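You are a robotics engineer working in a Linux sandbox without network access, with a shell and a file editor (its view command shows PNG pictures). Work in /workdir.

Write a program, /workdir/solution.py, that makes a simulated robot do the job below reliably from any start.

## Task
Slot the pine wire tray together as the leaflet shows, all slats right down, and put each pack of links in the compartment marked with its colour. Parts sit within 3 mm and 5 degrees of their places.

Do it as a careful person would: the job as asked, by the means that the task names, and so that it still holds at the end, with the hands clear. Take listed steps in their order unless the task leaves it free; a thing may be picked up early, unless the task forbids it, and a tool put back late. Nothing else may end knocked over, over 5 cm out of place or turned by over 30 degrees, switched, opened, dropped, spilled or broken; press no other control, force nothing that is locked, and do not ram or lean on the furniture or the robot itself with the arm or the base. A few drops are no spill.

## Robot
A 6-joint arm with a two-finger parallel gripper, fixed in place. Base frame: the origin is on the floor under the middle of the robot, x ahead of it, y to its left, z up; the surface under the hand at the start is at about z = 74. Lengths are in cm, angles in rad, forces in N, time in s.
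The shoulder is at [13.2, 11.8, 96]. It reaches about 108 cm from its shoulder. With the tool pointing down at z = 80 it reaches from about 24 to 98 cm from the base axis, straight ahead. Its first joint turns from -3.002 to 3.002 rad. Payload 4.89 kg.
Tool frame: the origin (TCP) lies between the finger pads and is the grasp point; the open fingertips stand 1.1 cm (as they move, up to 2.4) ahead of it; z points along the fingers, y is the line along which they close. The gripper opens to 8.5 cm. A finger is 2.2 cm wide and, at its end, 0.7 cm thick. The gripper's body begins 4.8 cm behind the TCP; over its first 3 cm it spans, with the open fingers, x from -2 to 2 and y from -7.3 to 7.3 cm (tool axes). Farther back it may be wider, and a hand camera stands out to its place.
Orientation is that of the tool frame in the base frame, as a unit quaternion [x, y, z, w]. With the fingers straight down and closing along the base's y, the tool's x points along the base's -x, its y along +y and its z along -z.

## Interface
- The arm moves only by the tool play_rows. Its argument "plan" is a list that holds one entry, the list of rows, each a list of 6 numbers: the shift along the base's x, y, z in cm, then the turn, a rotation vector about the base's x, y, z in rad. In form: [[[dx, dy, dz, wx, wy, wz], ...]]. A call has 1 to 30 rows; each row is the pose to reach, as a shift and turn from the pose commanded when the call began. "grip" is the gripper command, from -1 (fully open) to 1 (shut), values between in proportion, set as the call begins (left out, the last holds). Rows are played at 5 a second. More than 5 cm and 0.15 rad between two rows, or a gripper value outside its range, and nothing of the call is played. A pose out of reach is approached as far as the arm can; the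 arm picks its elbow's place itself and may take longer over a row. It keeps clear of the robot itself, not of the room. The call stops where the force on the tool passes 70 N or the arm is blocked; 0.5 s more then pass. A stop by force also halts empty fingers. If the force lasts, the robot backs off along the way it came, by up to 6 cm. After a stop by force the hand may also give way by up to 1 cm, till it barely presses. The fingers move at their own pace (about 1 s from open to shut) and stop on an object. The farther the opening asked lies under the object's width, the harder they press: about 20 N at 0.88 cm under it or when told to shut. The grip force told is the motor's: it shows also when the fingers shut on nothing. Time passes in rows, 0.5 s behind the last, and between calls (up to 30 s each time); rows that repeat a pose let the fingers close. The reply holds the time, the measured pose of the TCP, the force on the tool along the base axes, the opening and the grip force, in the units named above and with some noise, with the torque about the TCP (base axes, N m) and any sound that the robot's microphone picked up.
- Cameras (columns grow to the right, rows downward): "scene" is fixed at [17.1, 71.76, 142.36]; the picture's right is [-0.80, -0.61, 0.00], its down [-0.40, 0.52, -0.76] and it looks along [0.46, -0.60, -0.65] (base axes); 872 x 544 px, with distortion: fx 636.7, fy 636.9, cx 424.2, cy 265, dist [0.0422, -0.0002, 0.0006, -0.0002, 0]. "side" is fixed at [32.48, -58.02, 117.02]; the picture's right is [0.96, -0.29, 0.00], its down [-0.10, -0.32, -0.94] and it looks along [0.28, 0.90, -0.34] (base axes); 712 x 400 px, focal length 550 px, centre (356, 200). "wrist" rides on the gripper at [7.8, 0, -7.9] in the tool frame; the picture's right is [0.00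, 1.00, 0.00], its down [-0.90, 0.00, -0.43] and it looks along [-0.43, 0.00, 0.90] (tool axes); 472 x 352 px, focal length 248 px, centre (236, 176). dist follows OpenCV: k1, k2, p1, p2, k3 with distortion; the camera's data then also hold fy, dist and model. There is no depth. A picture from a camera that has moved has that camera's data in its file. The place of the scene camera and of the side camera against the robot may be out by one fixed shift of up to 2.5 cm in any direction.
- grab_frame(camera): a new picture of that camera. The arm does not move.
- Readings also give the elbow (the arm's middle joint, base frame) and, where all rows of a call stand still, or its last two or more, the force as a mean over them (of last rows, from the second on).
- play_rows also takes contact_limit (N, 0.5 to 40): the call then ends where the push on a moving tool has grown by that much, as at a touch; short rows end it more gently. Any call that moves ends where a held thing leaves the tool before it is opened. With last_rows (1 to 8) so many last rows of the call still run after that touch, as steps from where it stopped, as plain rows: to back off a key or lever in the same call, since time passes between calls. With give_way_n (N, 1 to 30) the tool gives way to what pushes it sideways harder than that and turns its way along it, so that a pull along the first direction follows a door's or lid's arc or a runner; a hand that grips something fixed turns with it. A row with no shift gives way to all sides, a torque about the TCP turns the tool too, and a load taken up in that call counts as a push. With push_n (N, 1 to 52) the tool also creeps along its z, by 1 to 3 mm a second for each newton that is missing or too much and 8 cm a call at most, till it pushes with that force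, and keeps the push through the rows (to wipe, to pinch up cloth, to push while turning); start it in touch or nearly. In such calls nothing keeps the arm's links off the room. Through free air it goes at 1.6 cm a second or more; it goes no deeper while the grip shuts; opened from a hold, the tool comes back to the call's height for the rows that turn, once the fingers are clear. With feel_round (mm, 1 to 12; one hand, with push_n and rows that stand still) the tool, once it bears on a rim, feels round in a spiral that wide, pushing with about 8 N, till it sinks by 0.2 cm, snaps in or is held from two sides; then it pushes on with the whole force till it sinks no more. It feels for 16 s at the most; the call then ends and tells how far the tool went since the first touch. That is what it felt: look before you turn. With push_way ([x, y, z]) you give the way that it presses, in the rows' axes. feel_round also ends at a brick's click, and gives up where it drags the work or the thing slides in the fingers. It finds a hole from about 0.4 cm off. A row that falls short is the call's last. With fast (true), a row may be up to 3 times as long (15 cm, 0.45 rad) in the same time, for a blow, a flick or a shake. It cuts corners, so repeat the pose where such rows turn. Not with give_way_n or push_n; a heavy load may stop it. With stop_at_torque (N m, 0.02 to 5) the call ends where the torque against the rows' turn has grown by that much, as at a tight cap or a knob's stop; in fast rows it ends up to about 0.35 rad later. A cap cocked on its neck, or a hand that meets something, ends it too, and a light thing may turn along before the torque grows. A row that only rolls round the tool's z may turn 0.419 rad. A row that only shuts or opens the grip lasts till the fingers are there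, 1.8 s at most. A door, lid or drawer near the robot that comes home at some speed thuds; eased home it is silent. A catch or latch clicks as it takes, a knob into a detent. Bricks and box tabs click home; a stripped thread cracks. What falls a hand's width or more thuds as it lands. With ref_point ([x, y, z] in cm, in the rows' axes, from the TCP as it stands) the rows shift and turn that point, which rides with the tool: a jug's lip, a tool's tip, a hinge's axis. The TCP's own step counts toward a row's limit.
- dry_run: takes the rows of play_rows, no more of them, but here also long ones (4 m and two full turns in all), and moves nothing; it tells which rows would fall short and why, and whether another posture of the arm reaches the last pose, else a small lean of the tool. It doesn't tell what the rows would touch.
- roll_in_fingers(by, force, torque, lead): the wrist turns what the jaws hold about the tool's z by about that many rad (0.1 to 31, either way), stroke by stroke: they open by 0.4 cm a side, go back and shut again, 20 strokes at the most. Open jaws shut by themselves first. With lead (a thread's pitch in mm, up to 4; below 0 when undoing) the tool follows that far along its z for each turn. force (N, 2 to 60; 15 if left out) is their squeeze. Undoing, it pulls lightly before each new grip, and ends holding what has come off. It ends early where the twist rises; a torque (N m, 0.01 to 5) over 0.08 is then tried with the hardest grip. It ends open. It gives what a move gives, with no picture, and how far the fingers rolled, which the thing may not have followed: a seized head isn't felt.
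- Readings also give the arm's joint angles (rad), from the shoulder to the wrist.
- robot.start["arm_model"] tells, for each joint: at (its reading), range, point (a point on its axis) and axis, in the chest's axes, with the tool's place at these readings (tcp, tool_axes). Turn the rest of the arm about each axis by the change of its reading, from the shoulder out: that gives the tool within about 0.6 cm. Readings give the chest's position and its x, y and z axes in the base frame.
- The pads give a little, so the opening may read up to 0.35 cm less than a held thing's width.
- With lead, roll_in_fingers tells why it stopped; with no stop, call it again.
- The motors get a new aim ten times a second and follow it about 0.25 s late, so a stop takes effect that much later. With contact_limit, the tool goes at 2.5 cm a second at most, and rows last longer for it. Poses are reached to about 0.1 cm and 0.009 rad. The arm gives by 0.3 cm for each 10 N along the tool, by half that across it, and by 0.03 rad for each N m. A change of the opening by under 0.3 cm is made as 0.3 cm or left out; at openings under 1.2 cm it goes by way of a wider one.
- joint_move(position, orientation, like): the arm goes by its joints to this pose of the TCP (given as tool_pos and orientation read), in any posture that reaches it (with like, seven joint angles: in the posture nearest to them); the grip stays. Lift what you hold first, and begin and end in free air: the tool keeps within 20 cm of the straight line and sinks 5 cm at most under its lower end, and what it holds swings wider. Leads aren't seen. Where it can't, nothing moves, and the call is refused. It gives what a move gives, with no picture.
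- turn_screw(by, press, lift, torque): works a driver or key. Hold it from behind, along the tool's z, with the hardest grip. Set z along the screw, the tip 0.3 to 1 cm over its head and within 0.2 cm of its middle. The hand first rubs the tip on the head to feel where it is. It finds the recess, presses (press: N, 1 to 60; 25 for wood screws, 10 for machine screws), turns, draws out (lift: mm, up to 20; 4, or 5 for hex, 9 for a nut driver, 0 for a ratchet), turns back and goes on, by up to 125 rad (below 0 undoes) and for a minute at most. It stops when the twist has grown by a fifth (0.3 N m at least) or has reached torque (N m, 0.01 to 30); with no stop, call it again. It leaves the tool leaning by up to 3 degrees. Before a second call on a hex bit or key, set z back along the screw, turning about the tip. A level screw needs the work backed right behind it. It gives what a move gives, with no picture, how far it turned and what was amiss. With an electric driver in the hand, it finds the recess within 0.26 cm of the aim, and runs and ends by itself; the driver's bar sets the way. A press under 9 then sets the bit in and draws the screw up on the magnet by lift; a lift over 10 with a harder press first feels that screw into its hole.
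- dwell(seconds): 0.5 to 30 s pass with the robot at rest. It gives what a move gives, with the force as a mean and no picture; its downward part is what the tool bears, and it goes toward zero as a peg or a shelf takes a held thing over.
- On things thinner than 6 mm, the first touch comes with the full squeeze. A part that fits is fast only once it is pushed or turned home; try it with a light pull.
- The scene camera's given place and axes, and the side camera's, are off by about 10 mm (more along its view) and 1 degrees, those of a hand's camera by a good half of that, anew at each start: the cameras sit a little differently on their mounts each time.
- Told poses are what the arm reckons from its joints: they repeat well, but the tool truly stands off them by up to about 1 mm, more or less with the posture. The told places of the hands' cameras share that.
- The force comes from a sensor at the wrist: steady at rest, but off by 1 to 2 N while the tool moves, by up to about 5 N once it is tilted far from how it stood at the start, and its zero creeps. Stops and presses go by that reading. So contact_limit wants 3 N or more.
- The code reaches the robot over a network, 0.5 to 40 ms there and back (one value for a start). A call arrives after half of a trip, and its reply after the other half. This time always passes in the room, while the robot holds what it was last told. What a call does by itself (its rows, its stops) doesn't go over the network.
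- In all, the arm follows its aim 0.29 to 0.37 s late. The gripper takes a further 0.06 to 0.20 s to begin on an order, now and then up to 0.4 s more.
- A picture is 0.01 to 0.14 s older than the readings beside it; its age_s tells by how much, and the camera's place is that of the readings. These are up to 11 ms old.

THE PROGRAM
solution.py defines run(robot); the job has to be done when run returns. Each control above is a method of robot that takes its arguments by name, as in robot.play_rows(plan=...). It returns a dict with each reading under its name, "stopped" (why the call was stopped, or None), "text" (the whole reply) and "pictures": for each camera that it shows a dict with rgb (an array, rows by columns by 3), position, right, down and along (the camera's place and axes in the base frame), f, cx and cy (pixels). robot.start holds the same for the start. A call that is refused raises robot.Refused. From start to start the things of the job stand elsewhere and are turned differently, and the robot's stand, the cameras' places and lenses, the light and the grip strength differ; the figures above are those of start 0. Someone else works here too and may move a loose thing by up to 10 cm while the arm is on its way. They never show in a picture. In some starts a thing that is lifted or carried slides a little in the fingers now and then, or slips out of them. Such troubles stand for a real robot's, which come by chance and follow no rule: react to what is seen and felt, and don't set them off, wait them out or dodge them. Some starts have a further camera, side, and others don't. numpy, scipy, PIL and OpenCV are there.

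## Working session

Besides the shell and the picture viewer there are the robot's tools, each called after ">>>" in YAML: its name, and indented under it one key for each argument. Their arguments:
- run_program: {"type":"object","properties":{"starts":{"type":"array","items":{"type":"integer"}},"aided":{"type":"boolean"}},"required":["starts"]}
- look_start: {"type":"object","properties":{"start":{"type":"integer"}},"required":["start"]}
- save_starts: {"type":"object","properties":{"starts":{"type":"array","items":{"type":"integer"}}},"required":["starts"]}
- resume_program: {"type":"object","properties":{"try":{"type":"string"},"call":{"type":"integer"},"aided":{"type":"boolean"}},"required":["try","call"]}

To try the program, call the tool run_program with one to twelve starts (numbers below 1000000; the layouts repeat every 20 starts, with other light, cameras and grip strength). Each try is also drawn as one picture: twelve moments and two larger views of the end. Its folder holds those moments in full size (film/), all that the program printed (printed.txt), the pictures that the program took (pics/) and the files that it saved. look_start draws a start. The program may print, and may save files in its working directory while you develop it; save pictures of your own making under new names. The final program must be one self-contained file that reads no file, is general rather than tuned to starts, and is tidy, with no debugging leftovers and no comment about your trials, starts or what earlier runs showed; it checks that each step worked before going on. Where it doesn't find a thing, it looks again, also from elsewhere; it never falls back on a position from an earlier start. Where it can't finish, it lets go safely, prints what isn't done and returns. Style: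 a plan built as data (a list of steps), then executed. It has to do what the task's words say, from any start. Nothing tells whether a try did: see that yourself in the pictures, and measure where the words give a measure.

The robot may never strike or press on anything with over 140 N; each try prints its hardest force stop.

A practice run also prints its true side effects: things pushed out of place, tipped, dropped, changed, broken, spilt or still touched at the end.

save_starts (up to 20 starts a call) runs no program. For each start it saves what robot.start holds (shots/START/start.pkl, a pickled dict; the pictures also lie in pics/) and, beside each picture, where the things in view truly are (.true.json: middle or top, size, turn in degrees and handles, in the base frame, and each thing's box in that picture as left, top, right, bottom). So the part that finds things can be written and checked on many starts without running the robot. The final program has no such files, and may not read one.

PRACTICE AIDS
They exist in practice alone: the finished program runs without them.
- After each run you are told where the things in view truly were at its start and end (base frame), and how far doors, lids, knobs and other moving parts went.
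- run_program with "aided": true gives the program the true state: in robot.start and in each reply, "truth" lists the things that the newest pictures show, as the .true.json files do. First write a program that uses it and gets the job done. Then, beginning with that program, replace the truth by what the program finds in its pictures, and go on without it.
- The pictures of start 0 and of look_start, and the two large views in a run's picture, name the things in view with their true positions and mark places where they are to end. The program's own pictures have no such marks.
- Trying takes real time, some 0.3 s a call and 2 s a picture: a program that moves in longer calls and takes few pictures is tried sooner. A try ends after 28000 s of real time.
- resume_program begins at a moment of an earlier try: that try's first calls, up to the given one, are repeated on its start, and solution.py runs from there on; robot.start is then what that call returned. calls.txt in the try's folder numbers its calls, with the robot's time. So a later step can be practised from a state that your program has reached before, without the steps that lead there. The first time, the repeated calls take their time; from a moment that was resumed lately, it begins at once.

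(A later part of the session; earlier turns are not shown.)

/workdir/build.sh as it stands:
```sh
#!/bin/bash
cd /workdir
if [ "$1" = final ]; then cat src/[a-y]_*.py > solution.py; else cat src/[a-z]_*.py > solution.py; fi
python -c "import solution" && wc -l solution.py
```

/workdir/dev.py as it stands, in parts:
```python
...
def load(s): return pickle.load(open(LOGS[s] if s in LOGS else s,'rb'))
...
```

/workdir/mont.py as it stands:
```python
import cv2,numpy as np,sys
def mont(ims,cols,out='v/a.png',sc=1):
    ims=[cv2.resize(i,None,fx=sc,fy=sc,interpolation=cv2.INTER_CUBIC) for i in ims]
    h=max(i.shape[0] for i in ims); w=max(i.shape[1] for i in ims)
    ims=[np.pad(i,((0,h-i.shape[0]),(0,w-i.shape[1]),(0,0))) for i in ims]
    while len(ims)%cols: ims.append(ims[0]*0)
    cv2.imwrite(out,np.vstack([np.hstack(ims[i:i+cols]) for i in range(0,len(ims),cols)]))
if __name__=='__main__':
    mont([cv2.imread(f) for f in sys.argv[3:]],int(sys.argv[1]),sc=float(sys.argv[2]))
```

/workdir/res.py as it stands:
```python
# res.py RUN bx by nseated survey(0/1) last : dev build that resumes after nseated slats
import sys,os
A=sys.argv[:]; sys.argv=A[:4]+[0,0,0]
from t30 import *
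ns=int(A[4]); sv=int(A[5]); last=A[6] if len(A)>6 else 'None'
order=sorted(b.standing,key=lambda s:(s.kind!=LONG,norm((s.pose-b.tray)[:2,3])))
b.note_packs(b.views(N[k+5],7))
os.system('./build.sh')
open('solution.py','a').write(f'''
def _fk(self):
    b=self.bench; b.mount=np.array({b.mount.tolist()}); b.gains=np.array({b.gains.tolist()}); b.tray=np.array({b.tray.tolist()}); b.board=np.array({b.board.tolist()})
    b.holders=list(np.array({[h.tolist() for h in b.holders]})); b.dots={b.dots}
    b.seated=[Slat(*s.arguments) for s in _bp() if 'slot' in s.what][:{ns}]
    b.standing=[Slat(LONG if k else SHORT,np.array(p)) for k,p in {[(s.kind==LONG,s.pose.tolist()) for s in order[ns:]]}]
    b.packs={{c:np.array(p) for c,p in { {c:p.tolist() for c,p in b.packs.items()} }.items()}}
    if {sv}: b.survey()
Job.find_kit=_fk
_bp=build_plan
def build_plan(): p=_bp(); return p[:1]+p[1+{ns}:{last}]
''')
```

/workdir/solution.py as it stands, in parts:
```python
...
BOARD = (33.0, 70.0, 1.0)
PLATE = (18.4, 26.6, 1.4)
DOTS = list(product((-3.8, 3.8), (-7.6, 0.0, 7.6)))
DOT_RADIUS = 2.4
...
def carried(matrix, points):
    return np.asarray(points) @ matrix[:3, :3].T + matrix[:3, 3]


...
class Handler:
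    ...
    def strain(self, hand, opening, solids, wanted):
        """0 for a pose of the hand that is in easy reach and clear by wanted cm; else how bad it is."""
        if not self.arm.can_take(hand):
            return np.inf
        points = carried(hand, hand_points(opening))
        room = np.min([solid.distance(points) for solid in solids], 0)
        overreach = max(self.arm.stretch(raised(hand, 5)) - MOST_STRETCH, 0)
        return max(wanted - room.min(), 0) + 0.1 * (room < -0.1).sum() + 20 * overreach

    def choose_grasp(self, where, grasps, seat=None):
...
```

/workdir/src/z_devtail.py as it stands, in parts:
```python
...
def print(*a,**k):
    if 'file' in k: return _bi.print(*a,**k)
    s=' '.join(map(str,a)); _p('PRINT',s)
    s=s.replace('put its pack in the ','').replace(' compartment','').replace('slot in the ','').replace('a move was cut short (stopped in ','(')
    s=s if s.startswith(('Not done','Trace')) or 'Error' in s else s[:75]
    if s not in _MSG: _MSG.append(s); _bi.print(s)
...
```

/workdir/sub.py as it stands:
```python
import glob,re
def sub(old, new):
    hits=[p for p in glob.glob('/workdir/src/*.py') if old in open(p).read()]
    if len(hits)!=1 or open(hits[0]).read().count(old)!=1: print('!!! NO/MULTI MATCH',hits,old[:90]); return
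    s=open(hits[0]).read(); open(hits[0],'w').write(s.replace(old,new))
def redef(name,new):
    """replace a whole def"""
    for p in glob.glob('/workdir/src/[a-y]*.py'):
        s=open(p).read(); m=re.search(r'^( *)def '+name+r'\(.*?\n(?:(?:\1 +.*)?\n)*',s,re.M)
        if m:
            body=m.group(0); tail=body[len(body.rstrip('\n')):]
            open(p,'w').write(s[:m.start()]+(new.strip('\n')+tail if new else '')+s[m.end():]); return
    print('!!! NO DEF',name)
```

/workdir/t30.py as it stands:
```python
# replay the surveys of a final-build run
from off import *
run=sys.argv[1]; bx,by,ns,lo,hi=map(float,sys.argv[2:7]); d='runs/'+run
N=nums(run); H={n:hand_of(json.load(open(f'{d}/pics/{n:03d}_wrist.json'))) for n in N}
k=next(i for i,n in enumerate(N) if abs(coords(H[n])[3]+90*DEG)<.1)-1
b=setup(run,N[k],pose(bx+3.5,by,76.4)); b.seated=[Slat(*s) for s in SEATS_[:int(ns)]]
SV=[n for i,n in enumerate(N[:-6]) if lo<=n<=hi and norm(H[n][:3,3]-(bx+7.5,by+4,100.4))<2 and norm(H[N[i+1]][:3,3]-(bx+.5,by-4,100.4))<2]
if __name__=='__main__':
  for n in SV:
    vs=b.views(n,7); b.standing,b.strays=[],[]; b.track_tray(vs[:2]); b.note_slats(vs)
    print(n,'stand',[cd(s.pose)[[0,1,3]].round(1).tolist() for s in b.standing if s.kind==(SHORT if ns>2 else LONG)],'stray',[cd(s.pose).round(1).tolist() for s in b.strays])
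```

>>> run_program:
  starts: [1708,1702,1707,1712,1716,1703]
  aided: true

```text
start 1708: the program ran to its end; ended at 508 s after 240 calls; force stops 0; side effects: none; picture: runs/042_start1708/film.png
truly, at the start (base frame, cm): long notched slat middle [84.5, 46.0, 77.9], turned 0.0 degrees; long notched slat middle [84.5, 50.5, 77.9], turned 0.0 degrees; long notched slat middle [84.5, 55.0, 77.9], turned 0.0 degrees; short notched slat middle [84.5, 8.0, 77.5], turned -90.0 degrees; short notched slat middle [84.5, 4.0, 77.5], turned -90.0 degrees; short notched slat middle [84.5, 0.0, 77.5], turned -90.0 degrees; short notched slat middle [84.5, -4.0, 77.5], turned -90.0 degrees; red link pack middle [72.5, 23.5, 76.1], turned 0.0 degrees; blue link pack middle [70.5, 41.1, 76.1], turned 75.0 degrees; black link pack middle [72.5, 28.5, 76.1], turned 0.0 degrees; green link pack middle [72.5, 13.5, 76.1], turned 0.0 degrees; white link pack middle [72.5, 33.5, 76.1], turned 0.0 degrees; yellow link pack middle [65.1, 20.3, 75.1], turned -106.0 degrees; tray kit board middle [84.5, 26.0, 75.3], turned -90.0 degrees; grooved pine floor middle [88.0, 26.0, 75.7], turned -90.0 degrees
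truly, at the end (base frame, cm): long notched slat middle [95.6, 26.1, 78.5], turned 90.0 degrees; long notched slat middle [80.5, 26.1, 78.5], turned 90.0 degrees; long notched slat middle [88.0, 26.0, 78.5], turned -90.0 degrees; short notched slat middle [84.5, 8.0, 77.5], turned -90.0 degrees; short notched slat middle [84.5, 4.0, 77.5], turned -90.0 degrees; short notched slat middle [84.5, 0.0, 77.5], turned -90.0 degrees; short notched slat middle [84.5, -4.0, 77.5], turned -90.0 degrees; red link pack middle [72.5, 23.5, 76.1], turned 0.0 degrees; blue link pack middle [70.5, 41.1, 76.1], turned 75.0 degrees; black link pack middle [72.5, 28.5, 76.1], turned 0.0 degrees; green link pack middle [72.5, 13.5, 76.1], turned 0.0 degrees; white link pack middle [72.5, 33.5, 76.1], turned 0.0 degrees; yellow link pack middle [65.1, 20.3, 75.1], turned -106.0 degrees; tray kit board middle [84.5, 26.0, 75.3], turned -90.0 degrees; grooved pine floor middle [88.0, 26.0, 75.7], turned -90.0 degrees; wire tray leaflet middle [119.3, 15.4, 87.3], turned -94.0 degrees
middle long slat: DROP
middle long slat: the long slat is not where it was
The tray is slotted together and stocked.
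sim t 507.7 pics 67 real 683

start 1702: the program ran to its end; ended at 831 s after 384 calls; force stops 0; side effects: none; picture: runs/042_start1702/film.png
truly, at the start (base frame, cm): long notched slat middle [74.5, 51.0, 77.9], turned 0.0 degrees; long notched slat middle [74.5, 55.5, 77.9], turned 0.0 degrees; long notched slat middle [74.5, 60.0, 77.9], turned 0.0 degrees; short notched slat middle [74.5, 13.0, 77.5], turned -90.0 degrees; short notched slat middle [74.5, 9.0, 77.5], turned -90.0 degrees; short notched slat middle [74.5, 5.0, 77.5], turned -90.0 degrees; short notched slat middle [74.5, 1.0, 77.5], turned -90.0 degrees; red link pack middle [62.5, 28.5, 76.1], turned 0.0 degrees; blue link pack middle [63.2, 45.6, 76.1], turned 129.0 degrees; black link pack middle [55.6, 35.4, 75.1], turned -91.0 degrees; green link pack middle [62.5, 18.5, 76.1], turned 0.0 degrees; white link pack middle [62.5, 38.5, 76.1], turned 0.0 degrees; yellow link pack middle [62.5, 23.5, 76.1], turned 0.0 degrees; tray kit board middle [74.5, 31.0, 75.3], turned -90.0 degrees; grooved pine floor middle [78.0, 31.0, 75.7], turned -90.0 degrees
truly, at the end (base frame, cm): long notched slat middle [70.5, 31.1, 78.5], turned -90.0 degrees; long notched slat middle [85.7, 31.1, 78.5], turned -90.0 degrees; long notched slat middle [78.1, 31.1, 78.5], turned -90.0 degrees; short notched slat middle [74.5, 13.0, 77.5], turned -90.0 degrees; short notched slat middle [74.5, 9.0, 77.5], turned -90.0 degrees; short notched slat middle [74.5, 5.0, 77.5], turned -90.0 degrees; short notched slat middle [74.5, 1.0, 77.5], turned -90.0 degrees; red link pack middle [62.5, 28.5, 76.1], turned 0.0 degrees; blue link pack middle [63.2, 45.6, 76.1], turned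 129.0 degrees; black link pack middle [55.6, 35.4, 75.1], turned -91.0 degrees; green link pack middle [62.5, 18.5, 76.1], turned 0.0 degrees; white link pack middle [62.5, 38.5, 76.1], turned 0.0 degrees; yellow link pack middle [62.5, 23.5, 76.1], turned 0.0 degrees; tray kit board middle [74.5, 31.0, 75.3], turned -90.0 degrees; grooved pine floor middle [78.1, 31.1, 75.7], turned -90.0 degrees; wire tray leaflet middle [106.9, 19.5, 87.3], turned -90.0 degrees
far long slat: DROP
middle long slat: DROP
near long slat: the long slat is not right down
The tray is slotted together and stocked.
sim t 830.9 pics 95 real 1093

start 1707: the program ran to its end; ended at 517 s after 247 calls; force stops 0; side effects: none; picture: runs/042_start1707/film.png
truly, at the start (base frame, cm): long notched slat middle [69.5, 46.0, 77.9], turned 0.0 degrees; long notched slat middle [69.5, 50.5, 77.9], turned 0.0 degrees; long notched slat middle [69.5, 55.0, 77.9], turned 0.0 degrees; short notched slat middle [69.5, 8.0, 77.5], turned -90.0 degrees; short notched slat middle [69.5, 4.0, 77.5], turned -90.0 degrees; short notched slat middle [69.5, 0.0, 77.5], turned -90.0 degrees; short notched slat middle [69.5, -4.0, 77.5], turned -90.0 degrees; red link pack middle [57.5, 23.5, 76.1], turned 0.0 degrees; blue link pack middle [51.3, 40.5, 75.7], turned -151.0 degrees; black link pack middle [57.5, 28.5, 76.1], turned 0.0 degrees; green link pack middle [52.3, 14.0, 75.9], turned -163.0 degrees; white link pack middle [57.5, 33.5, 76.1], turned 0.0 degrees; yellow link pack middle [50.0, 20.1, 75.1], turned 89.0 degrees; tray kit board middle [69.5, 26.0, 75.3], turned -90.0 degrees; grooved pine floor middle [73.0, 26.0, 75.7], turned -90.0 degrees
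truly, at the end (base frame, cm): long notched slat middle [80.6, 26.1, 78.5], turned 90.0 degrees; long notched slat middle [73.0, 26.0, 78.5], turned -90.0 degrees; long notched slat middle [65.5, 26.0, 78.5], turned -90.0 degrees; short notched slat middle [69.5, 8.0, 77.5], turned -90.0 degrees; short notched slat middle [69.5, 4.0, 77.5], turned -90.0 degrees; short notched slat middle [69.5, 0.0, 77.5], turned -90.0 degrees; short notched slat middle [69.5, -4.0, 77.5], turned -90.0 degrees; red link pack middle [57.5, 23.5, 76.1], turned 0.0 degrees; blue link pack middle [51.3, 40.5, 75.7], turned -150.0 degrees; black link pack middle [57.5, 28.5, 76.1], turned 0.0 degrees; green link pack middle [52.3, 14.0, 75.9], turned -163.0 degrees; white link pack middle [57.5, 33.5, 76.1], turned 0.0 degrees; yellow link pack middle [50.0, 20.1, 75.1], turned 89.0 degrees; tray kit board middle [69.5, 26.0, 75.3], turned -90.0 degrees; grooved pine floor middle [73.0, 26.0, 75.7], turned -90.0 degrees; wire tray leaflet middle [101.3, 10.5, 87.3], turned -81.0 degrees
middle long slat: DROP
near long slat: DROP
The tray is slotted together and stocked.
sim t 517.4 pics 63 real 700

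start 1712: the program ran to its end; ended at 606 s after 292 calls; force stops 0; side effects: none; picture: runs/042_start1712/film.png
truly, at the start (base frame, cm): long notched slat middle [79.5, 41.0, 77.9], turned 0.0 degrees; long notched slat middle [79.5, 45.5, 77.9], turned 0.0 degrees; long notched slat middle [79.5, 50.0, 77.9], turned 0.0 degrees; short notched slat middle [79.5, 3.0, 77.5], turned -90.0 degrees; short notched slat middle [79.5, -1.0, 77.5], turned -90.0 degrees; short notched slat middle [79.5, -5.0, 77.5], turned -90.0 degrees; short notched slat middle [79.5, -9.0, 77.5], turned -90.0 degrees; red link pack middle [67.5, 18.5, 76.1], turned 0.0 degrees; blue link pack middle [61.2, 35.2, 75.1], turned 100.0 degrees; black link pack middle [61.0, 25.0, 75.1], turned -84.0 degrees; green link pack middle [67.5, 8.5, 76.1], turned 0.0 degrees; white link pack middle [67.5, 28.5, 76.1], turned 0.0 degrees; yellow link pack middle [67.5, 13.5, 76.1], turned 0.0 degrees; tray kit board middle [79.5, 21.0, 75.3], turned -90.0 degrees; grooved pine floor middle [83.0, 21.0, 75.7], turned -90.0 degrees
truly, at the end (base frame, cm): long notched slat middle [90.8, 21.0, 78.5], turned -90.0 degrees; long notched slat middle [75.3, 21.0, 78.5], turned -90.0 degrees; long notched slat middle [83.0, 21.0, 78.5], turned -90.0 degrees; short notched slat middle [79.5, 3.0, 77.5], turned -90.0 degrees; short notched slat middle [79.5, -1.0, 77.5], turned -90.0 degrees; short notched slat middle [79.5, -5.0, 77.5], turned -90.0 degrees; short notched slat middle [79.5, -9.0, 77.5], turned -90.0 degrees; red link pack middle [67.5, 18.5, 76.1], turned 0.0 degrees; blue link pack middle [61.2, 35.2, 75.1], turned 100.0 degrees; black link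 pack middle [61.0, 25.0, 75.1], turned -84.0 degrees; green link pack middle [67.5, 8.5, 76.1], turned 0.0 degrees; white link pack middle [67.5, 28.5, 76.1], turned 0.0 degrees; yellow link pack middle [67.5, 13.5, 76.1], turned 0.0 degrees; tray kit board middle [79.5, 21.0, 75.3], turned -90.0 degrees; grooved pine floor middle [83.0, 21.0, 75.7], turned -90.0 degrees; wire tray leaflet middle [107.7, 7.4, 87.3], turned -89.0 degrees
far long slat: DROP
middle long slat: DROP
near long slat: DROP
The tray is slotted together and stocked.
sim t 605.6 pics 76 real 777

start 1716: the program ran to its end; ended at 592 s after 273 calls; force stops 0; side effects: none; picture: runs/042_start1716/film.png
truly, at the start (base frame, cm): long notched slat middle [84.5, 41.0, 77.9], turned 0.0 degrees; long notched slat middle [84.5, 45.5, 77.9], turned 0.0 degrees; long notched slat middle [84.5, 50.0, 77.9], turned 0.0 degrees; short notched slat middle [84.5, 3.0, 77.5], turned -90.0 degrees; short notched slat middle [84.5, -1.0, 77.5], turned -90.0 degrees; short notched slat middle [84.5, -5.0, 77.5], turned -90.0 degrees; short notched slat middle [84.5, -9.0, 77.5], turned -90.0 degrees; red link pack middle [72.5, 18.5, 76.1], turned 0.0 degrees; blue link pack middle [68.1, 33.0, 76.1], turned -177.0 degrees; black link pack middle [72.5, 23.5, 76.1], turned 0.0 degrees; green link pack middle [72.5, 8.5, 76.1], turned 0.0 degrees; white link pack middle [72.5, 28.5, 76.1], turned 0.0 degrees; yellow link pack middle [66.8, 13.3, 75.8], turned -25.0 degrees
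truly, at the end (base frame, cm): long notched slat middle [80.4, 21.0, 78.5], turned 90.0 degrees; long notched slat middle [95.6, 21.0, 78.5], turned 90.0 degrees; long notched slat middle [88.0, 21.0, 78.5], turned 90.0 degrees; short notched slat middle [84.5, 3.0, 77.5], turned -90.0 degrees; short notched slat middle [84.5, -1.0, 77.5], turned -90.0 degrees; short notched slat middle [84.5, -5.0, 77.5], turned -90.0 degrees; short notched slat middle [84.5, -9.0, 77.5], turned -90.0 degrees; red link pack middle [72.5, 18.5, 76.1], turned 0.0 degrees; blue link pack middle [68.1, 33.0, 76.1], turned -177.0 degrees; black link pack middle [72.5, 23.5, 76.1], turned 0.0 degrees; green link pack middle [72.5, 8.5, 76.1], turned 0.0 degrees; white link pack middle [72.5, 28.5, 76.1], turned 0.0 degrees; yellow link pack middle [66.7, 13.3, 75.8], turned -26.0 degrees; tray kit board middle [84.5, 21.0, 75.3], turned -90.0 degrees; grooved pine floor middle [88.0, 21.0, 75.7], turned -90.0 degrees; wire tray leaflet middle [115.0, 5.1, 87.3], turned -91.0 degrees
far long slat: (row 15: the held thing left the tool; the commanded pose is
far long slat: the long slat has slid in the fingers
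near long slat: DROP
The tray is slotted together and stocked.
sim t 592.0 pics 65 real 761

start 1703: the program ran to its end; ended at 319 s after 140 calls; force stops 0; side effects: none; picture: runs/042_start1703/film.png
truly, at the start (base frame, cm): long notched slat middle [69.5, 41.0, 77.9], turned 0.0 degrees; long notched slat middle [69.5, 45.5, 77.9], turned 0.0 degrees; long notched slat middle [69.5, 50.0, 77.9], turned 0.0 degrees; short notched slat middle [69.5, 3.0, 77.5], turned -90.0 degrees; short notched slat middle [69.5, -1.0, 77.5], turned -90.0 degrees; short notched slat middle [69.5, -5.0, 77.5], turned -90.0 degrees; short notched slat middle [69.5, -9.0, 77.5], turned -90.0 degrees; red link pack middle [57.5, 18.5, 76.1], turned 0.0 degrees; blue link pack middle [51.4, 33.9, 75.7], turned 154.0 degrees; black link pack middle [57.5, 23.5, 76.1], turned 0.0 degrees; green link pack middle [57.5, 8.5, 76.1], turned 0.0 degrees; white link pack middle [57.5, 28.5, 76.1], turned 0.0 degrees; yellow link pack middle [57.5, 13.5, 76.1], turned 0.0 degrees
truly, at the end (base frame, cm): long notched slat middle [86.8, 20.4, 75.1], turned 85.0 degrees; long notched slat middle [69.5, 45.5, 77.9], turned 0.0 degrees; long notched slat middle [69.5, 50.0, 77.9], turned 0.0 degrees; short notched slat middle [69.5, 3.0, 77.5], turned -90.0 degrees; short notched slat middle [69.5, -1.0, 77.5], turned -90.0 degrees; short notched slat middle [69.5, -5.0, 77.5], turned -90.0 degrees; short notched slat middle [69.5, -9.0, 77.5], turned -90.0 degrees; red link pack middle [57.5, 18.5, 76.1], turned 0.0 degrees; blue link pack middle [51.3, 33.9, 75.7], turned 154.0 degrees; black link pack middle [57.5, 23.5, 76.1], turned 0.0 degrees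; green link pack middle [57.5, 8.5, 76.1], turned 0.0 degrees; white link pack middle [57.5, 28.5, 76.1], turned 0.0 degrees; yellow link pack middle [57.5, 13.5, 76.1], turned 0.0 degrees; wire tray leaflet middle [101.1, 9.1, 87.3], turned -94.0 degrees; grooved pine floor middle [73.0, 21.0, 75.7], turned -90.0 degrees; tray kit board middle [69.5, 21.0, 75.3], turned -90.0 degrees
far long slat: DROP
far long slat: (row 3: the force on the tool changed by as much as was aske
far long slat: (row 5: the force on the tool changed by as much as was aske
far long slat: the fingers did not close on it as they should
Not done: far long slat; middle long slat; near long slat
sim t 318.6 pics 51 real 413
```

```bash
cd /workdir && for s in 1708 1702 1707 1712 1716 1703; do echo "== $s"; grep -E "INJECT|= locate_stray|= lay_over|>> scoop|>> shove|!! (slot|scoop)|= set_down" runs/042_start$s/out.txt | cut -c1-150; done; grep -vE "^(>>|   =) (approach|pick|reach_in|close_on)|>> choose|= fit_edges|pic |grip': -1.0" runs/042_start1703/out.txt | sed -n '/INJECT/,$p' | cut -c1-220 | head -70
```

```text
== 1708
INJECTED DROP
!! slot_slat DROP
!! slot_slat the long slat is not where it was
   = locate_stray <90.36 41.34 79.19|71.4 0.5 0.0>
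   = set_down <86.64 42.04 77.87|-0.1 0.0 0.0>
   = locate_stray <76.05 42.02 79.34|-0.1 7.7 0.4>
   = set_down <82.56 48.04 77.87|0.1 0.0 0.0>
== 1702
INJECTED DROP
!! slot_slat DROP
   = locate_stray <81.69 42.88 76.69|-47.2 -1.3 -90.3>
   = set_down <58.44 62.87 75.28|90.3 0.0 -90.0>
   = lay_over_edge (<57.69 62.87 74.98|90.3 0.0 0.0> <58.44 62.87 75.28|90.3 0.0 -90.0>)
   = locate_stray <58.45 62.86 75.37|90.7 0.3 -90.0>
>> scoop long slat <57.70 62.87 74.98|90.3 0.0 0.0>
INJECTED DROP
!! slot_slat DROP
   = locate_stray <67.61 38.18 77.07|-88.9 -1.1 84.1>
   = set_down <58.44 62.87 75.28|-89.7 0.0 90.0>
   = lay_over_edge (<57.69 62.87 74.98|90.3 0.0 0.0> <58.44 62.87 75.28|-89.7 0.0 90.0>)
   = locate_stray <58.44 62.82 75.28|-89.4 -0.5 90.0>
>> scoop long slat <57.69 62.87 74.98|90.3 0.0 0.0>
!! slot_slat the long slat is not right down
   = locate_stray <70.43 21.76 81.55|-89.2 -9.6 0.1>
   = set_down <76.26 48.96 77.88|0.3 0.0 0.0>
== 1707
INJECTED DROP
!! slot_slat DROP
   = locate_stray <71.28 31.93 79.43|65.8 -0.1 -0.3>
   = set_down <71.41 43.16 77.86|-0.1 0.0 0.0>
INJECTED DROP
!! slot_slat DROP
   = locate_stray <64.31 25.89 79.29|-91.4 0.2 -0.1>
   = set_down <67.65 59.17 77.86|-0.1 0.0 0.0>
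== 1712
INJECTED DROP
!! slot_slat DROP
   = locate_stray <82.34 34.33 79.50|-28.9 0.6 -0.9>
   = set_down <79.60 38.00 77.82|-0.2 0.0 0.0>
INJECTED DROP
!! slot_slat DROP
   = locate_stray <79.15 33.20 76.70|-43.3 0.5 89.6>
   = set_down <63.42 52.92 75.22|-89.7 0.0 90.0>
   = lay_over_edge (<62.67 52.91 74.92|90.3 0.0 0.0> <63.42 52.92 75.22|-89.7 0.0 90.0>)
   = locate_stray <63.38 52.83 75.24|90.2 0.8 -90.1>
>> scoop long slat <62.63 52.91 74.92|90.3 0.0 0.0>
INJECTED DROP
!! slot_slat DROP
== 1716
!! slot_slat a move was cut short (stopped in row 15: the held thing left the tool; the commanded pose is now the measured one)
   = locate_stray <86.72 38.87 76.30|11.6 -2.9 -81.4>
   = set_down <68.48 52.85 75.32|90.4 0.0 -90.0>
   = lay_over_edge (<67.73 52.85 75.02|90.4 0.0 0.0> <68.48 52.85 75.32|90.4 0.0 -90.0>)
   = locate_stray <68.46 52.66 75.31|90.1 0.3 -90.7>
>> scoop long slat <67.70 52.85 75.02|90.4 0.0 0.0>
!! slot_slat the long slat has slid in the fingers
   = set_down <86.60 37.96 77.92|0.1 0.0 0.0>
INJECTED DROP
!! slot_slat DROP
== 1703
INJECTED DROP
!! slot_slat DROP
   = locate_stray <86.98 20.38 75.05|83.9 0.9 103.0>
!! slot_slat a move was cut short (stopped in row 3: the force on the tool changed by as much as was asked; the commanded pose now lies on the row's l
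   = locate_stray <87.03 20.42 75.09|-96.2 -0.9 -98.5>
!! slot_slat a move was cut short (stopped in row 5: the force on the tool changed by as much as was asked; the commanded pose now lies on the row's l
   = locate_stray <87.00 20.37 75.01|84.0 1.2 101.7>
!! slot_slat the fingers did not close on it as they should
INJECTED DROP
!! carry_over DROP
!! feel_into_slot DROP
!! insert_slat DROP
!! slot_slat DROP
PRINT slot in the far long slat: DROP
>> survey
      #47 t=88.7 <79.54 20.07 94.85|90.0 0.0 -0.2> F[0.1, -0.1, -0.6] M[0.01, 0.03, -0.02] w0.0 {} 
   = find_board <69.41 21.04 74.97|0.0 0.0 0.0>
>> find_stray (_ _ _ _ _ _ _) long slat (<67.91 21.04 79.97|0.0 0.0 0.0> _ _)
   = find_stray <85.86 20.30 75.65|81.9 0.7 118.6>
   standing ['<69.50 50.06 77.87|-0.0 0.0 0.0>', '<69.50 45.56 77.87|0.0 0.0 0.0>', '<69.51 -4.94 77.47|0.0 0.0 0.0>', '<69.51 -8.95 77.47|0.1 0.0 0.0>', '<69.50 3.06 77.47|0.0 0.0 0.0>', '<69.50 -0.94 77.47|0.0 0.0 0.0>
   strays ['(long slat <85.86 20.30 75.65|81.9 0.7 118.6>)'] 
   packs {red:<57.49 18.58 76.10|0.8 0.0 0.0> yellow:<57.47 13.62 76.10|0.0 0.0 0.0> green:<57.50 8.52 76.10|0.6 0.0 0.0> blue:<51.38 33.91 75.74|-26.5 -14.0 0.3> black:<57.52 23.57 76.10|0.8 0.0 0.0> white:<57.52 28.62 
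>> slot_slat long slat <7.60 0.00 2.10|90.0 0.0 0.0>
>> insert_slat long slat <7.60 0.00 2.10|90.0 0.0 0.0>
>> take_slat long slat <7.60 0.00 2.10|90.0 0.0 0.0>
   = choose_grasp (0.00 ((25.40 0.60 5.80) <0.00 0.00 2.00|0.0 0.0 0.0> <0.00 0.00 -2.00|0.0 0.0 0.0> 0.60 1.80 <0.00 0.00 2.90|0.0 0.0 0.0> 0.00) <69.50 45.56 79.87|0.0 0.0 0.0> None)
>> stand_up (long slat <85.86 20.30 75.65|81.9 0.7 118.6>)
>> locate_stray (long slat <85.86 20.30 75.65|81.9 0.7 118.6>)
>> find_stray (_ _ _ _ _) long slat (<85.86 20.30 75.65|81.9 0.7 118.6> _ _)
   = find_stray <86.98 20.38 75.05|83.9 0.9 103.0>
   = locate_stray <86.98 20.38 75.05|83.9 0.9 103.0>
   = choose_grasp (0.17 ((25.40 0.60 5.80) <0.00 1.71 0.00|0.0 0.0 -90.0> <0.00 -0.00 -1.71|0.0 0.0 90.0> 5.80 7.20 <0.00 0.00 0.30|0.0 0.0 90.0> 0.10) <87.37 20.36 76.71|83.9 0.9 13.0> None)
      #72 t=153.5 <88.17 20.61 88.89|50.2 0.7 10.5> F[-0.4, 0.8, -0.1] M[-0.11, -0.06, -0.01] w7.24 {'grip': -0.69} 
      #73 t=155.5 <87.64 20.14 87.37|83.7 1.2 12.9> F[-0.7, 0.0, -0.3] M[0.01, -0.09, -0.01] w7.24 {'grip': -0.69} 
      #74 t=157.3 <88.37 20.32 81.08|83.7 1.2 12.9> F[-0.5, 0.1, 0.0] M[-0.01, -0.08, -0.01] w7.24 {} 
      #75 t=158.8 <88.12 20.35 80.08|83.7 1.2 12.9> F[-0.4, 0.3, -0.6] M[-0.04, -0.04, -0.01] w7.24 {'cont': 6} STOP : the force on the tool chang
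!! reach_in a move was cut short (stopped in row 3: the force on the tool changed by as much as was asked; the commanded pose now lies on the row's line, as far along as the tool got)
!! pick a move was cut short (stopped in row 3: the force on the tool changed by as much as was asked; the commanded pose now lies on the row's line, as far along as the tool got)
!! stand_up a move was cut short (stopped in row 3: the force on the tool changed by as much as was asked; the commanded pose now lies on the row's line, as far along as the tool got)
!! take_slat a move was cut short (stopped in row 3: the force on the tool changed by as much as was asked; the commanded pose now lies on the row's line, as far along as the tool got)
!! insert_slat a move was cut short (stopped in row 3: the force on the tool changed by as much as was asked; the commanded pose now lies on the row's line, as far along as the tool got)
!! slot_slat a move was cut short (stopped in row 3: the force on the tool changed by as much as was asked; the commanded pose now lies on the row's line, as far along as the tool got)
PRINT slot in the far long slat: a move was cut short (stopped in row 3: the force on the tool changed by as much as was asked; the commanded pose now lies on the row's line, as far along as the tool got)
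      #76 t=160.4 <87.64 20.22 87.35|83.7 1.2 12.9> F[0.0, -0.2, -0.4] M[0.03, 0.01, -0.03] w7.24 {} 
>> survey
      #77 t=162.1 <85.72 19.72 94.82|83.7 1.2 12.9> F[-0.5, -0.2, -0.5] M[0.04, -0.06, -0.04] w7.24 {} 
   = find_board <69.41 20.84 74.97|0.3 0.0 0.0>
>> find_stray (_ _ _ _ _ _ _) long slat (<67.91 20.83 79.97|0.3 0.0 0.0> _ _)
   = find_stray <85.82 20.61 75.67|82.3 0.7 119.7>
   standing ['<69.48 50.06 77.87|0.0 0.0 0.0>', '<69.48 45.55 77.87|0.0 0.0 0.0>', '<69.52 3.06 77.47|0.0 0.0 0.0>', '<69.51 -4.94 77.47|0.0 0.0 0.0>', '<69.53 -8.94 77.47|0.0 0.0 0.0>', '<69.51 -0.94 77.47|0.0 0.0 0.0>'
   strays ['(long slat <85.82 20.61 75.67|82.3 0.7 119.7>)'] 
   packs {red:<57.51 18.58 76.10|1.0 0.0 0.0> yellow:<57.52 13.59 76.10|-0.4 0.0 0.0> green:<57.53 8.51 76.10|0.6 0.0 0.0> blue:<51.38 33.91 75.74|-26.6 -14.0 0.3> black:<57.50 23.56 76.10|0.5 0.0 0.0> white:<57.50 28.57
>> slot_slat long slat <7.60 0.00 2.10|90.0 0.0 0.0>
>> insert_slat long slat <7.60 0.00 2.10|90.0 0.0 0.0>
>> take_slat long slat <7.60 0.00 2.10|90.0 0.0 0.0>
   = choose_grasp (0.00 ((25.40 0.60 5.80) <0.00 0.00 2.00|0.0 0.0 0.0> <0.00 0.00 -2.00|0.0 0.0 0.0> 0.60 1.80 <0.00 0.00 2.90|0.0 0.0 0.0> 0.00) <69.48 45.55 79.87|0.0 0.0 0.0> None)
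>> stand_up (long slat <85.82 20.61 75.67|82.3 0.7 119.7>)
>> locate_stray (long slat <85.82 20.61 75.67|82.3 0.7 119.7>)
>> find_stray (_ _ _ _ _) long slat (<85.82 20.61 75.67|82.3 0.7 119.7> _ _)
   = find_stray <87.03 20.42 75.09|-96.2 -0.9 -98.5>
   = locate_stray <87.03 20.42 75.09|-96.2 -0.9 -98.5>
   = choose_grasp (0.12 ((25.40 0.60 5.80) <5.70 1.71 0.00|0.0 0.0 -90.0> <-5.70 -0.00 -1.71|0.0 0.0 90.0> 5.80 7.20 <0.00 0.00 0.30|0.0 0.0 90.0> 0.10) <87.90 26.08 76.69|83.8 0.9 8.5> None)
      #102 t=228.5 <88.57 25.50 88.60|56.4 0.6 7.1> F[-0.2, -0.1, -0.4] M[0.04, -0.01, -0.02] w7.24 {'grip': -0.69} 
      #103 t=230.3 <88.23 25.94 87.38|84.0 0.8 8.5> F[-0.2, 0.0, -0.3] M[0.0, -0.02, -0.02] w7.24 {'grip': -0.69} 
      #104 t=232.1 <88.58 26.02 81.14|84.0 0.8 8.5> F[-0.6, -0.1, -0.3] M[-0.01, -0.08, -0.02] w7.24 {} 
      #105 t=234.4 <88.07 26.11 77.81|84.0 0.8 8.3> F[-0.1, -0.4, -0.2] M[0.03, 0.0, -0.02] w7.2 {'cont': 6} STOP : the force on the tool chang
!! reach_in a move was cut short (stopped in row 5: the force on the tool changed by as much as was asked; the commanded pose now lies on the row's line, as far along as the tool got)
!! pick a move was cut short (stopped in row 5: the force on the tool changed by as much as was asked; the commanded pose now lies on the row's line, as far along as the tool got)
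!! stand_up a move was cut short (stopped in row 5: the force on the tool changed by as much as was asked; the commanded pose now lies on the row's line, as far along as the tool got)
!! take_slat a move was cut short (stopped in row 5: the force on the tool changed by as much as was asked; the commanded pose now lies on the row's line, as far along as the tool got)
!! insert_slat a move was cut short (stopped in row 5: the force on the tool changed by as much as was asked; the commanded pose now lies on the row's line, as far along as the tool got)
!! slot_slat a move was cut short (stopped in row 5: the force on the tool changed by as much as was asked; the commanded pose now lies on the row's line, as far along as the tool got)
PRINT slot in the far long slat: a move was cut short (stopped in row 5: the force on the tool changed by as much as was asked; the commanded pose now lies on the row's line, as far along as the tool got)
      #106 t=236.3 <88.06 26.12 87.39|84.0 0.9 8.2> F[-0.4, 0.0, -0.7] M[0.0, -0.06, 0.0] w7.24 {} 
>> survey
      #107 t=237.9 <86.29 25.50 94.90|84.0 0.9 8.2> F[-0.5, 0.1, -0.4] M[-0.01, -0.07, -0.02] w7.24 {} 
   = find_board <69.61 21.04 74.97|0.0 0.0 0.0>
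>> find_stray (_ _ _ _ _ _ _) long slat (<68.11 21.04 79.97|0.0 0.0 0.0> _ _)
```

View /workdir/runs/042_start1703/film.png

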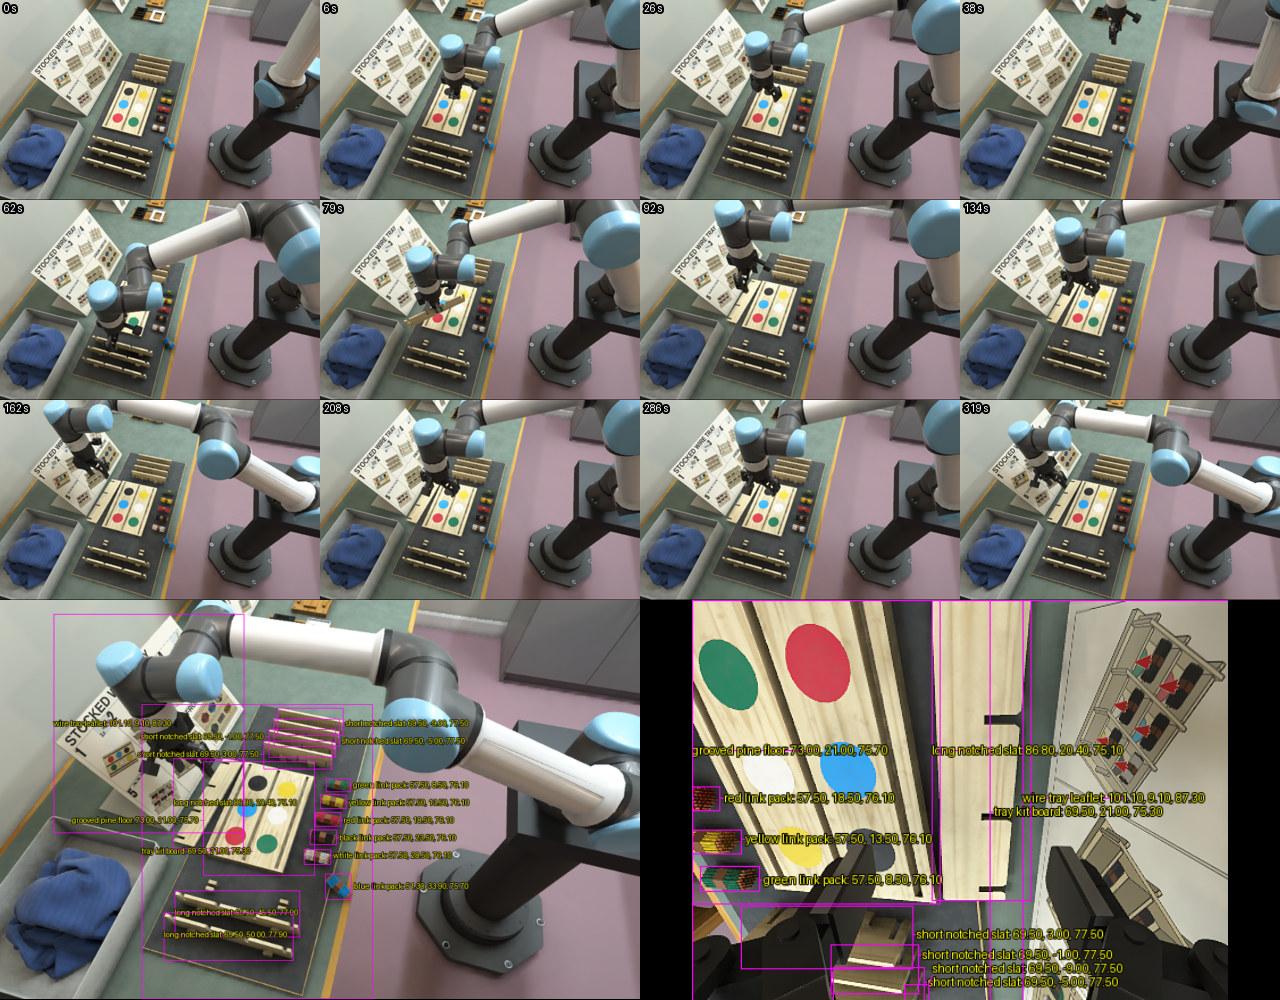

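```bash
cd /workdir && grep -vE "^(>>|   =) (approach|pick|reach_in|close_on)|>> choose|= fit_edges|pic |grip': -1.0|^!! (pick|stand|take|ins|slot)" runs/042_start1703/out.txt | tail -16 | cut -c1-220; grep -h TRUTH runs/042_start1703/out.txt | tail -2;  python - <<'E'
import json,glob
for s in range(20):
    T={};ys=[]
    for f in glob.glob(f'/workdir/shots/{s}/pics/*.true.json'):
        for t in json.load(open(f))['things']: T[t['name']]=t; ys+=[t['centre'][1]]*('long' in t['name'])
    B=T['long notched slat']['centre'][0],min(ys)-20
    print(s,B,[(n[-7:],round(t['centre'][0]-B[0],1),round(t['centre'][1]-B[1],1),t['yaw'],t['tilt'],t['size'] if s==0 else '') for n,t in T.items() if not any(k in n for k in('pack','slat','board','floor'))])
E
```

```text
   = locate_stray <87.00 20.37 75.01|84.0 1.2 101.7>
   = choose_grasp (0.13 ((25.40 0.60 5.80) <0.00 -1.71 0.00|0.0 0.0 90.0> <0.00 0.00 -1.71|0.0 0.0 -90.0> 5.80 7.20 <0.00 0.00 0.30|0.0 0.0 -90.0> 0.10) <87.35 20.37 76.68|-96.0 -1.2 -11.7> None)
      #132 t=303.4 <88.09 20.30 87.44|-96.0 -1.1 -11.6> F[-0.1, 0.0, -0.7] M[0.01, 0.01, -0.02] w7.24 {'grip': -0.69} 
      #133 t=305.2 <88.27 20.35 81.09|-96.0 -1.1 -11.6> F[-0.6, 0.2, -0.1] M[-0.05, -0.08, 0.0] w7.24 {} 
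      #134 t=307.6 <87.53 20.37 77.46|-96.0 -1.1 -11.3> F[-1.1, 0.0, 1.0] M[0.03, -0.13, -0.01] w7.2 {'cont': 6} 
      #135 t=308.8 <87.42 20.35 77.12|-96.0 -1.1 -11.6> F[-0.3, -0.3, -0.8] M[0.03, -0.02, -0.03] w7.24 {'cont': 4} STOP : the force on the tool chang
      #136 t=309.8 <87.54 20.38 77.47|-96.0 -1.1 -11.6> F[-0.3, -0.4, -0.5] M[0.06, -0.03, -0.05] w7.24 {} 
      #137 t=312.5 <87.54 20.36 77.71|-96.0 -1.2 -11.6> F[-1.3, 0.0, 5.5] M[-0.02, 0.03, -0.05] w0.0 {'grip': 1.0} 
>> release 7.20
      #138 t=315.5 <87.54 20.35 77.66|-96.0 -1.2 -11.6> F[-0.5, 0.1, -0.5] M[-0.03, -0.04, -0.03] w7.24 {'grip': -0.69} 
      #139 t=317.1 <88.42 20.39 81.91|-96.0 -1.2 -11.6> F[-0.4, -0.2, -0.9] M[0.03, -0.03, -0.05] w7.24 {} 
!! close_on the fingers did not close on it as they should
PRINT slot in the far long slat: the fingers did not close on it as they should
      #140 t=318.6 <88.15 20.27 87.40|-96.0 -1.2 -11.6> F[-0.6, -0.2, -0.4] M[0.02, -0.08, -0.04] w7.24 {} 
PRINT Not done: slot in the far long slat; slot in the middle long slat; slot in the near long slat
PRINT sim t 318.6 pics 51 real 413
      #129 pic 49 wrist TRUTH long notched slat [87.0, 20.4, 75.1] yaw 84.0 tilt 101 inhand [ -7.91  -3.43 -20.53]
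      #131 pic 50 wrist TRUTH long notched slat [87.0, 20.4, 75.1] yaw 84.0 tilt 101 inhand [  3.14  -3.36 -20.51]
0 (64.5, 21.0) [('e plate', 9.5, -70.5, -90.0, 0, [11.8, 7.9, 0.9])]
1 (69.5, 21.0) []
2 (74.5, 31.0) []
3 (69.5, 21.0) []
4 (69.5, 21.0) []
5 (79.5, 11.0) []
6 (69.5, 11.0) []
7 (69.5, 26.0) [('e plate', 9.5, -70.5, -90.0, 0, '')]
8 (84.5, 26.0) []
9 (69.5, 16.0) []
10 (69.5, 21.0) []
11 (69.5, 16.0) []
12 (79.5, 21.0) []
13 (74.5, 16.0) []
14 (69.5, 16.0) []
15 (64.5, 11.0) []
16 (84.5, 21.0) []
17 (64.5, 16.0) []
18 (74.5, 21.0) []
19 (64.5, 16.0) []
```

```bash
cd /workdir && python - <<'E'
from dev import *
for s in (1708,1702,1707,1712,1716,1703):
    L=load(f'runs/042_start{s}/log.pkl'); T={}
    for o in L:
        for t in o.get('truth') or []: T[t['name']]=t
    print(s,T['tray kit board']['centre'],[{k:v for k,v in t.items() if k!='box'} for n,t in T.items() if not any(k in n for k in('pack','slat','board','floor'))])
mont([o['pictures']['wrist']['rgb'][...,::-1] for o in L[-5:]]+[cv2.imread(sorted(glob.glob('runs/042_start1703/film/*'))[6])[:352,100:572]],3,sc=.95)
E
```

```text
1708 [84.5, 26.0, 75.3] [{'name': 'wire tray leaflet', 'centre': [119.3, 15.4, 87.3], 'size': [42.0, 19.3, 26.5], 'yaw': -94.0, 'tilt': 0, 'foot_top_z': [74.0, 100.5]}, {'name': 'blue work t-shirt', 'centre': [117.3, 57.4, 79.0], 'corners': [[108.6, 48.9, 81.2], [126.8, 47.2, 75.9], [125.4, 66.9, 74.9], [112.7, 69.3, 75.3]], 'top_z': 88.4, 'own_corners': [[127.2, 53.1, 74.6], [124.0, 55.0, 74.5], [127.0, 61.4, 77.4], [127.0, 60.0, 74.8]], 'lies_open': 0.12, 'neck': [111.4, 59.6, 82.2]}]
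1702 [74.5, 31.0, 75.3] [{'name': 'wire tray leaflet', 'centre': [106.9, 19.5, 87.3], 'size': [42.0, 19.3, 26.5], 'yaw': -90.0, 'tilt': 0, 'foot_top_z': [74.0, 100.5]}, {'name': 'blue work t-shirt', 'centre': [107.3, 62.4, 79.0], 'corners': [[98.6, 53.8, 81.2], [116.8, 52.1, 75.9], [115.4, 71.9, 74.9], [102.7, 74.2, 75.3]], 'top_z': 88.4, 'own_corners': [[117.2, 58.1, 74.6], [114.0, 59.9, 74.5], [117.1, 66.4, 77.4], [117.0, 64.9, 74.8]], 'lies_open': 0.12, 'neck': [101.5, 64.6, 82.2]}]
1707 [69.5, 26.0, 75.3] [{'name': 'wire tray leaflet', 'centre': [101.3, 10.5, 87.3], 'size': [42.0, 19.3, 26.5], 'yaw': -81.0, 'tilt': 0, 'foot_top_z': [74.0, 100.5]}, {'name': 'blue work t-shirt', 'centre': [102.3, 57.4, 79.0], 'corners': [[93.6, 48.9, 81.2], [111.8, 47.2, 75.9], [110.4, 66.9, 74.9], [97.7, 69.2, 75.3]], 'top_z': 88.4, 'own_corners': [[112.2, 53.1, 74.6], [109.0, 55.0, 74.5], [112.0, 61.4, 77.4], [112.0, 60.0, 74.8]], 'lies_open': 0.12, 'neck': [96.4, 59.6, 82.2]}]
1712 [79.5, 21.0, 75.3] [{'name': 'wire tray leaflet', 'centre': [107.7, 7.4, 87.3], 'size': [42.0, 19.3, 26.5], 'yaw': -89.0, 'tilt': 0, 'foot_top_z': [74.0, 100.5]}, {'name': 'blue work t-shirt', 'centre': [112.3, 52.4, 79.0], 'corners': [[103.6, 43.9, 81.2], [121.8, 42.2, 75.9], [120.4, 61.9, 74.9], [107.7, 64.3, 75.3]], 'top_z': 88.4, 'own_corners': [[122.2, 48.1, 74.6], [119.0, 50.0, 74.5], [122.0, 56.4, 77.4], [122.0, 55.0, 74.8]], 'lies_open': 0.12, 'neck': [106.4, 54.6, 82.2]}]
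1716 [84.5, 21.0, 75.3] [{'name': 'wire tray leaflet', 'centre': [115.0, 5.1, 87.3], 'size': [42.0, 19.3, 26.5], 'yaw': -91.0, 'tilt': 0, 'foot_top_z': [74.0, 100.5]}, {'name': 'blue work t-shirt', 'centre': [117.3, 52.4, 79.0], 'corners': [[108.6, 43.9, 81.2], [126.8, 42.2, 75.9], [125.4, 61.9, 74.9], [112.7, 64.3, 75.3]], 'top_z': 88.4, 'own_corners': [[127.2, 48.1, 74.6], [124.0, 50.0, 74.5], [127.0, 56.4, 77.4], [127.0, 55.0, 74.8]], 'lies_open': 0.12, 'neck': [111.4, 54.6, 82.2]}]
1703 [69.5, 21.0, 75.3] [{'name': 'wire tray leaflet', 'centre': [100.8, 9.1, 87.3], 'size': [42.0, 19.3, 26.5], 'yaw': -94.0, 'tilt': 0, 'foot_top_z': [74.0, 100.5]}, {'name': 'blue work t-shirt', 'centre': [102.3, 52.4, 79.0], 'corners': [[93.6, 43.9, 81.2], [111.8, 42.2, 75.9], [110.4, 61.9, 74.9], [97.7, 64.2, 75.3]], 'top_z': 88.4, 'own_corners': [[112.2, 48.1, 74.6], [109.0, 50.0, 74.5], [112.0, 56.4, 77.4], [112.0, 55.0, 74.8]], 'lies_open': 0.12, 'neck': [96.4, 54.6, 82.2]}]
```

View /workdir/v/a.png

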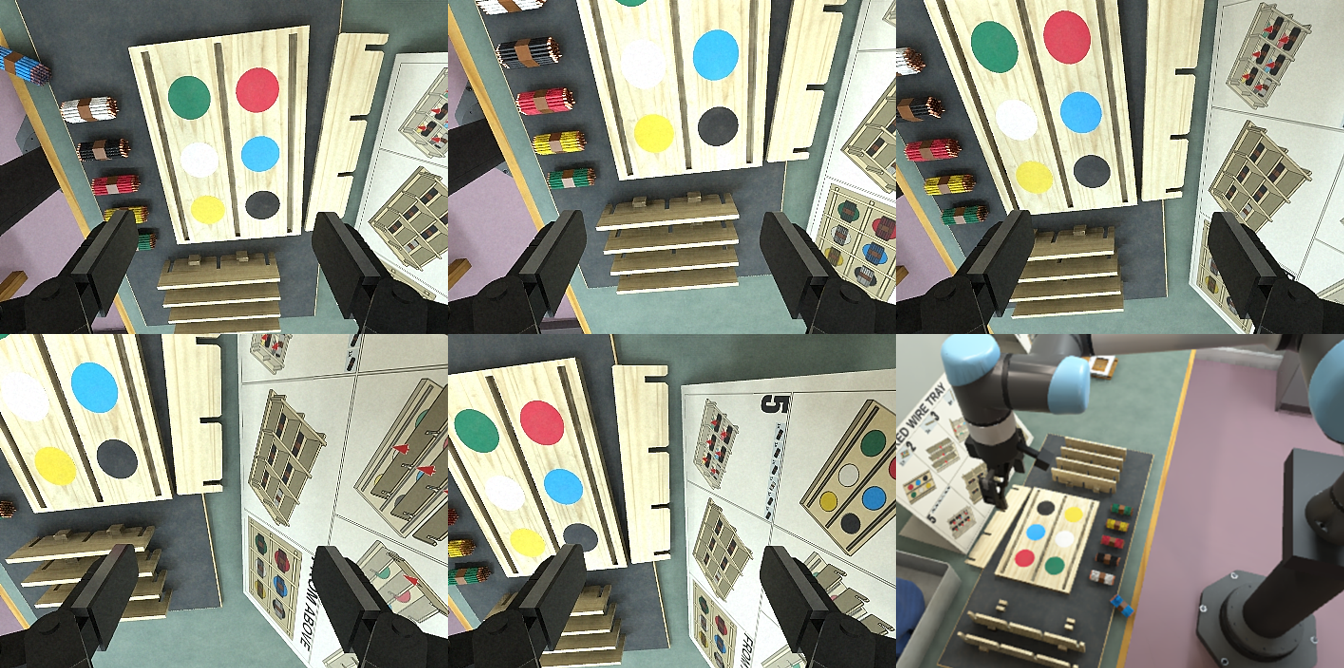

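```bash
cd /workdir && cat > ed8.py <<'E'
from sub import *
sub("""        return max(wanted - room.min(), 0) + 0.1 * (room < -0.1).sum() + 20 * overreach
""","""        near_leaflet = max(*carried(inv(self.bench.board), points) @ LEAFLET_NORMAL - LEAFLET_DISTANCE, 0)
        return max(wanted - room.min(), 0) + 0.1 * (room < -0.1).sum() + 20 * overreach + 0.1 * near_leaflet
""")
sub("""PLATE = (18.4, 26.6, 1.4)
""","""LEAFLET_NORMAL, LEAFLET_DISTANCE = (1, 0, -0.5), 20.0   # it leans somewhere beyond this plane behind the board
PLATE = (18.4, 26.6, 1.4)
""")
sub("max(*carried(inv(self.bench.board), points) @ LEAFLET_NORMAL - LEAFLET_DISTANCE, 0)","max((carried(inv(self.bench.board), points) @ LEAFLET_NORMAL).max() - LEAFLET_DISTANCE, 0)")
E
python ed8.py; grep -n " 8[6-8]\.[0-9] s" runs/042_start1703/calls.txt; python res.py 042_start1703 69.5 21 0 1 2; echo "ATTEMPTS=4" >> solution.py
```

```text
46:46 87.3 s play_rows
47:47 88.7 s play_rows
1750 solution.py
```

>>> resume_program:
  try: "042_start1703"
  call: 47
  aided: true

```text
start 1703: the program ran to its end; ended at 407 s after 136 calls; force stops 0; side effects: none; picture: runs/043_start1703/film.png
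truly, at the start (base frame, cm): long notched slat middle [69.5, 41.0, 77.9], turned 0.0 degrees; long notched slat middle [69.5, 45.5, 77.9], turned 0.0 degrees; long notched slat middle [69.5, 50.0, 77.9], turned 0.0 degrees; short notched slat middle [69.5, 3.0, 77.5], turned -90.0 degrees; short notched slat middle [69.5, -1.0, 77.5], turned -90.0 degrees; short notched slat middle [69.5, -5.0, 77.5], turned -90.0 degrees; short notched slat middle [69.5, -9.0, 77.5], turned -90.0 degrees; red link pack middle [57.5, 18.5, 76.1], turned 0.0 degrees; blue link pack middle [51.4, 33.9, 75.7], turned 154.0 degrees; black link pack middle [57.5, 23.5, 76.1], turned 0.0 degrees; green link pack middle [57.5, 8.5, 76.1], turned 0.0 degrees; white link pack middle [57.5, 28.5, 76.1], turned 0.0 degrees; yellow link pack middle [57.5, 13.5, 76.1], turned 0.0 degrees
truly, at the end (base frame, cm): long notched slat middle [88.4, 24.1, 74.9], turned 89.0 degrees; long notched slat middle [80.6, 21.1, 78.5], turned 90.0 degrees; long notched slat middle [69.5, 50.0, 77.9], turned 0.0 degrees; short notched slat middle [69.5, 3.0, 77.5], turned -90.0 degrees; short notched slat middle [69.5, -1.0, 77.5], turned -90.0 degrees; short notched slat middle [69.5, -5.0, 77.5], turned -90.0 degrees; short notched slat middle [69.5, -9.0, 77.5], turned -90.0 degrees; red link pack middle [57.5, 18.5, 76.1], turned 0.0 degrees; blue link pack middle [51.3, 33.9, 75.7], turned 154.0 degrees; black link pack middle [57.5, 23.5, 76.1], turned 0.0 degrees; green link pack middle [57.5, 8.5, 76.1], turned 0.0 degrees; white link pack middle [57.5, 28.5, 76.1], turned 0.0 degrees; yellow link pack middle [57.5, 13.5, 76.1], turned 0.0 degrees; grooved pine floor middle [73.0, 21.0, 75.7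], turned -90.0 degrees; tray kit board middle [69.5, 21.0, 75.3], turned -90.0 degrees; wire tray leaflet middle [100.6, 9.2, 87.3], turned -93.0 degrees
far long slat: (row 5: the force on the tool changed by as much as was aske
far long slat: the fingers did not close on it as they should
The tray is slotted together and stocked.
sim t 406.9 pics 46 real 381
```

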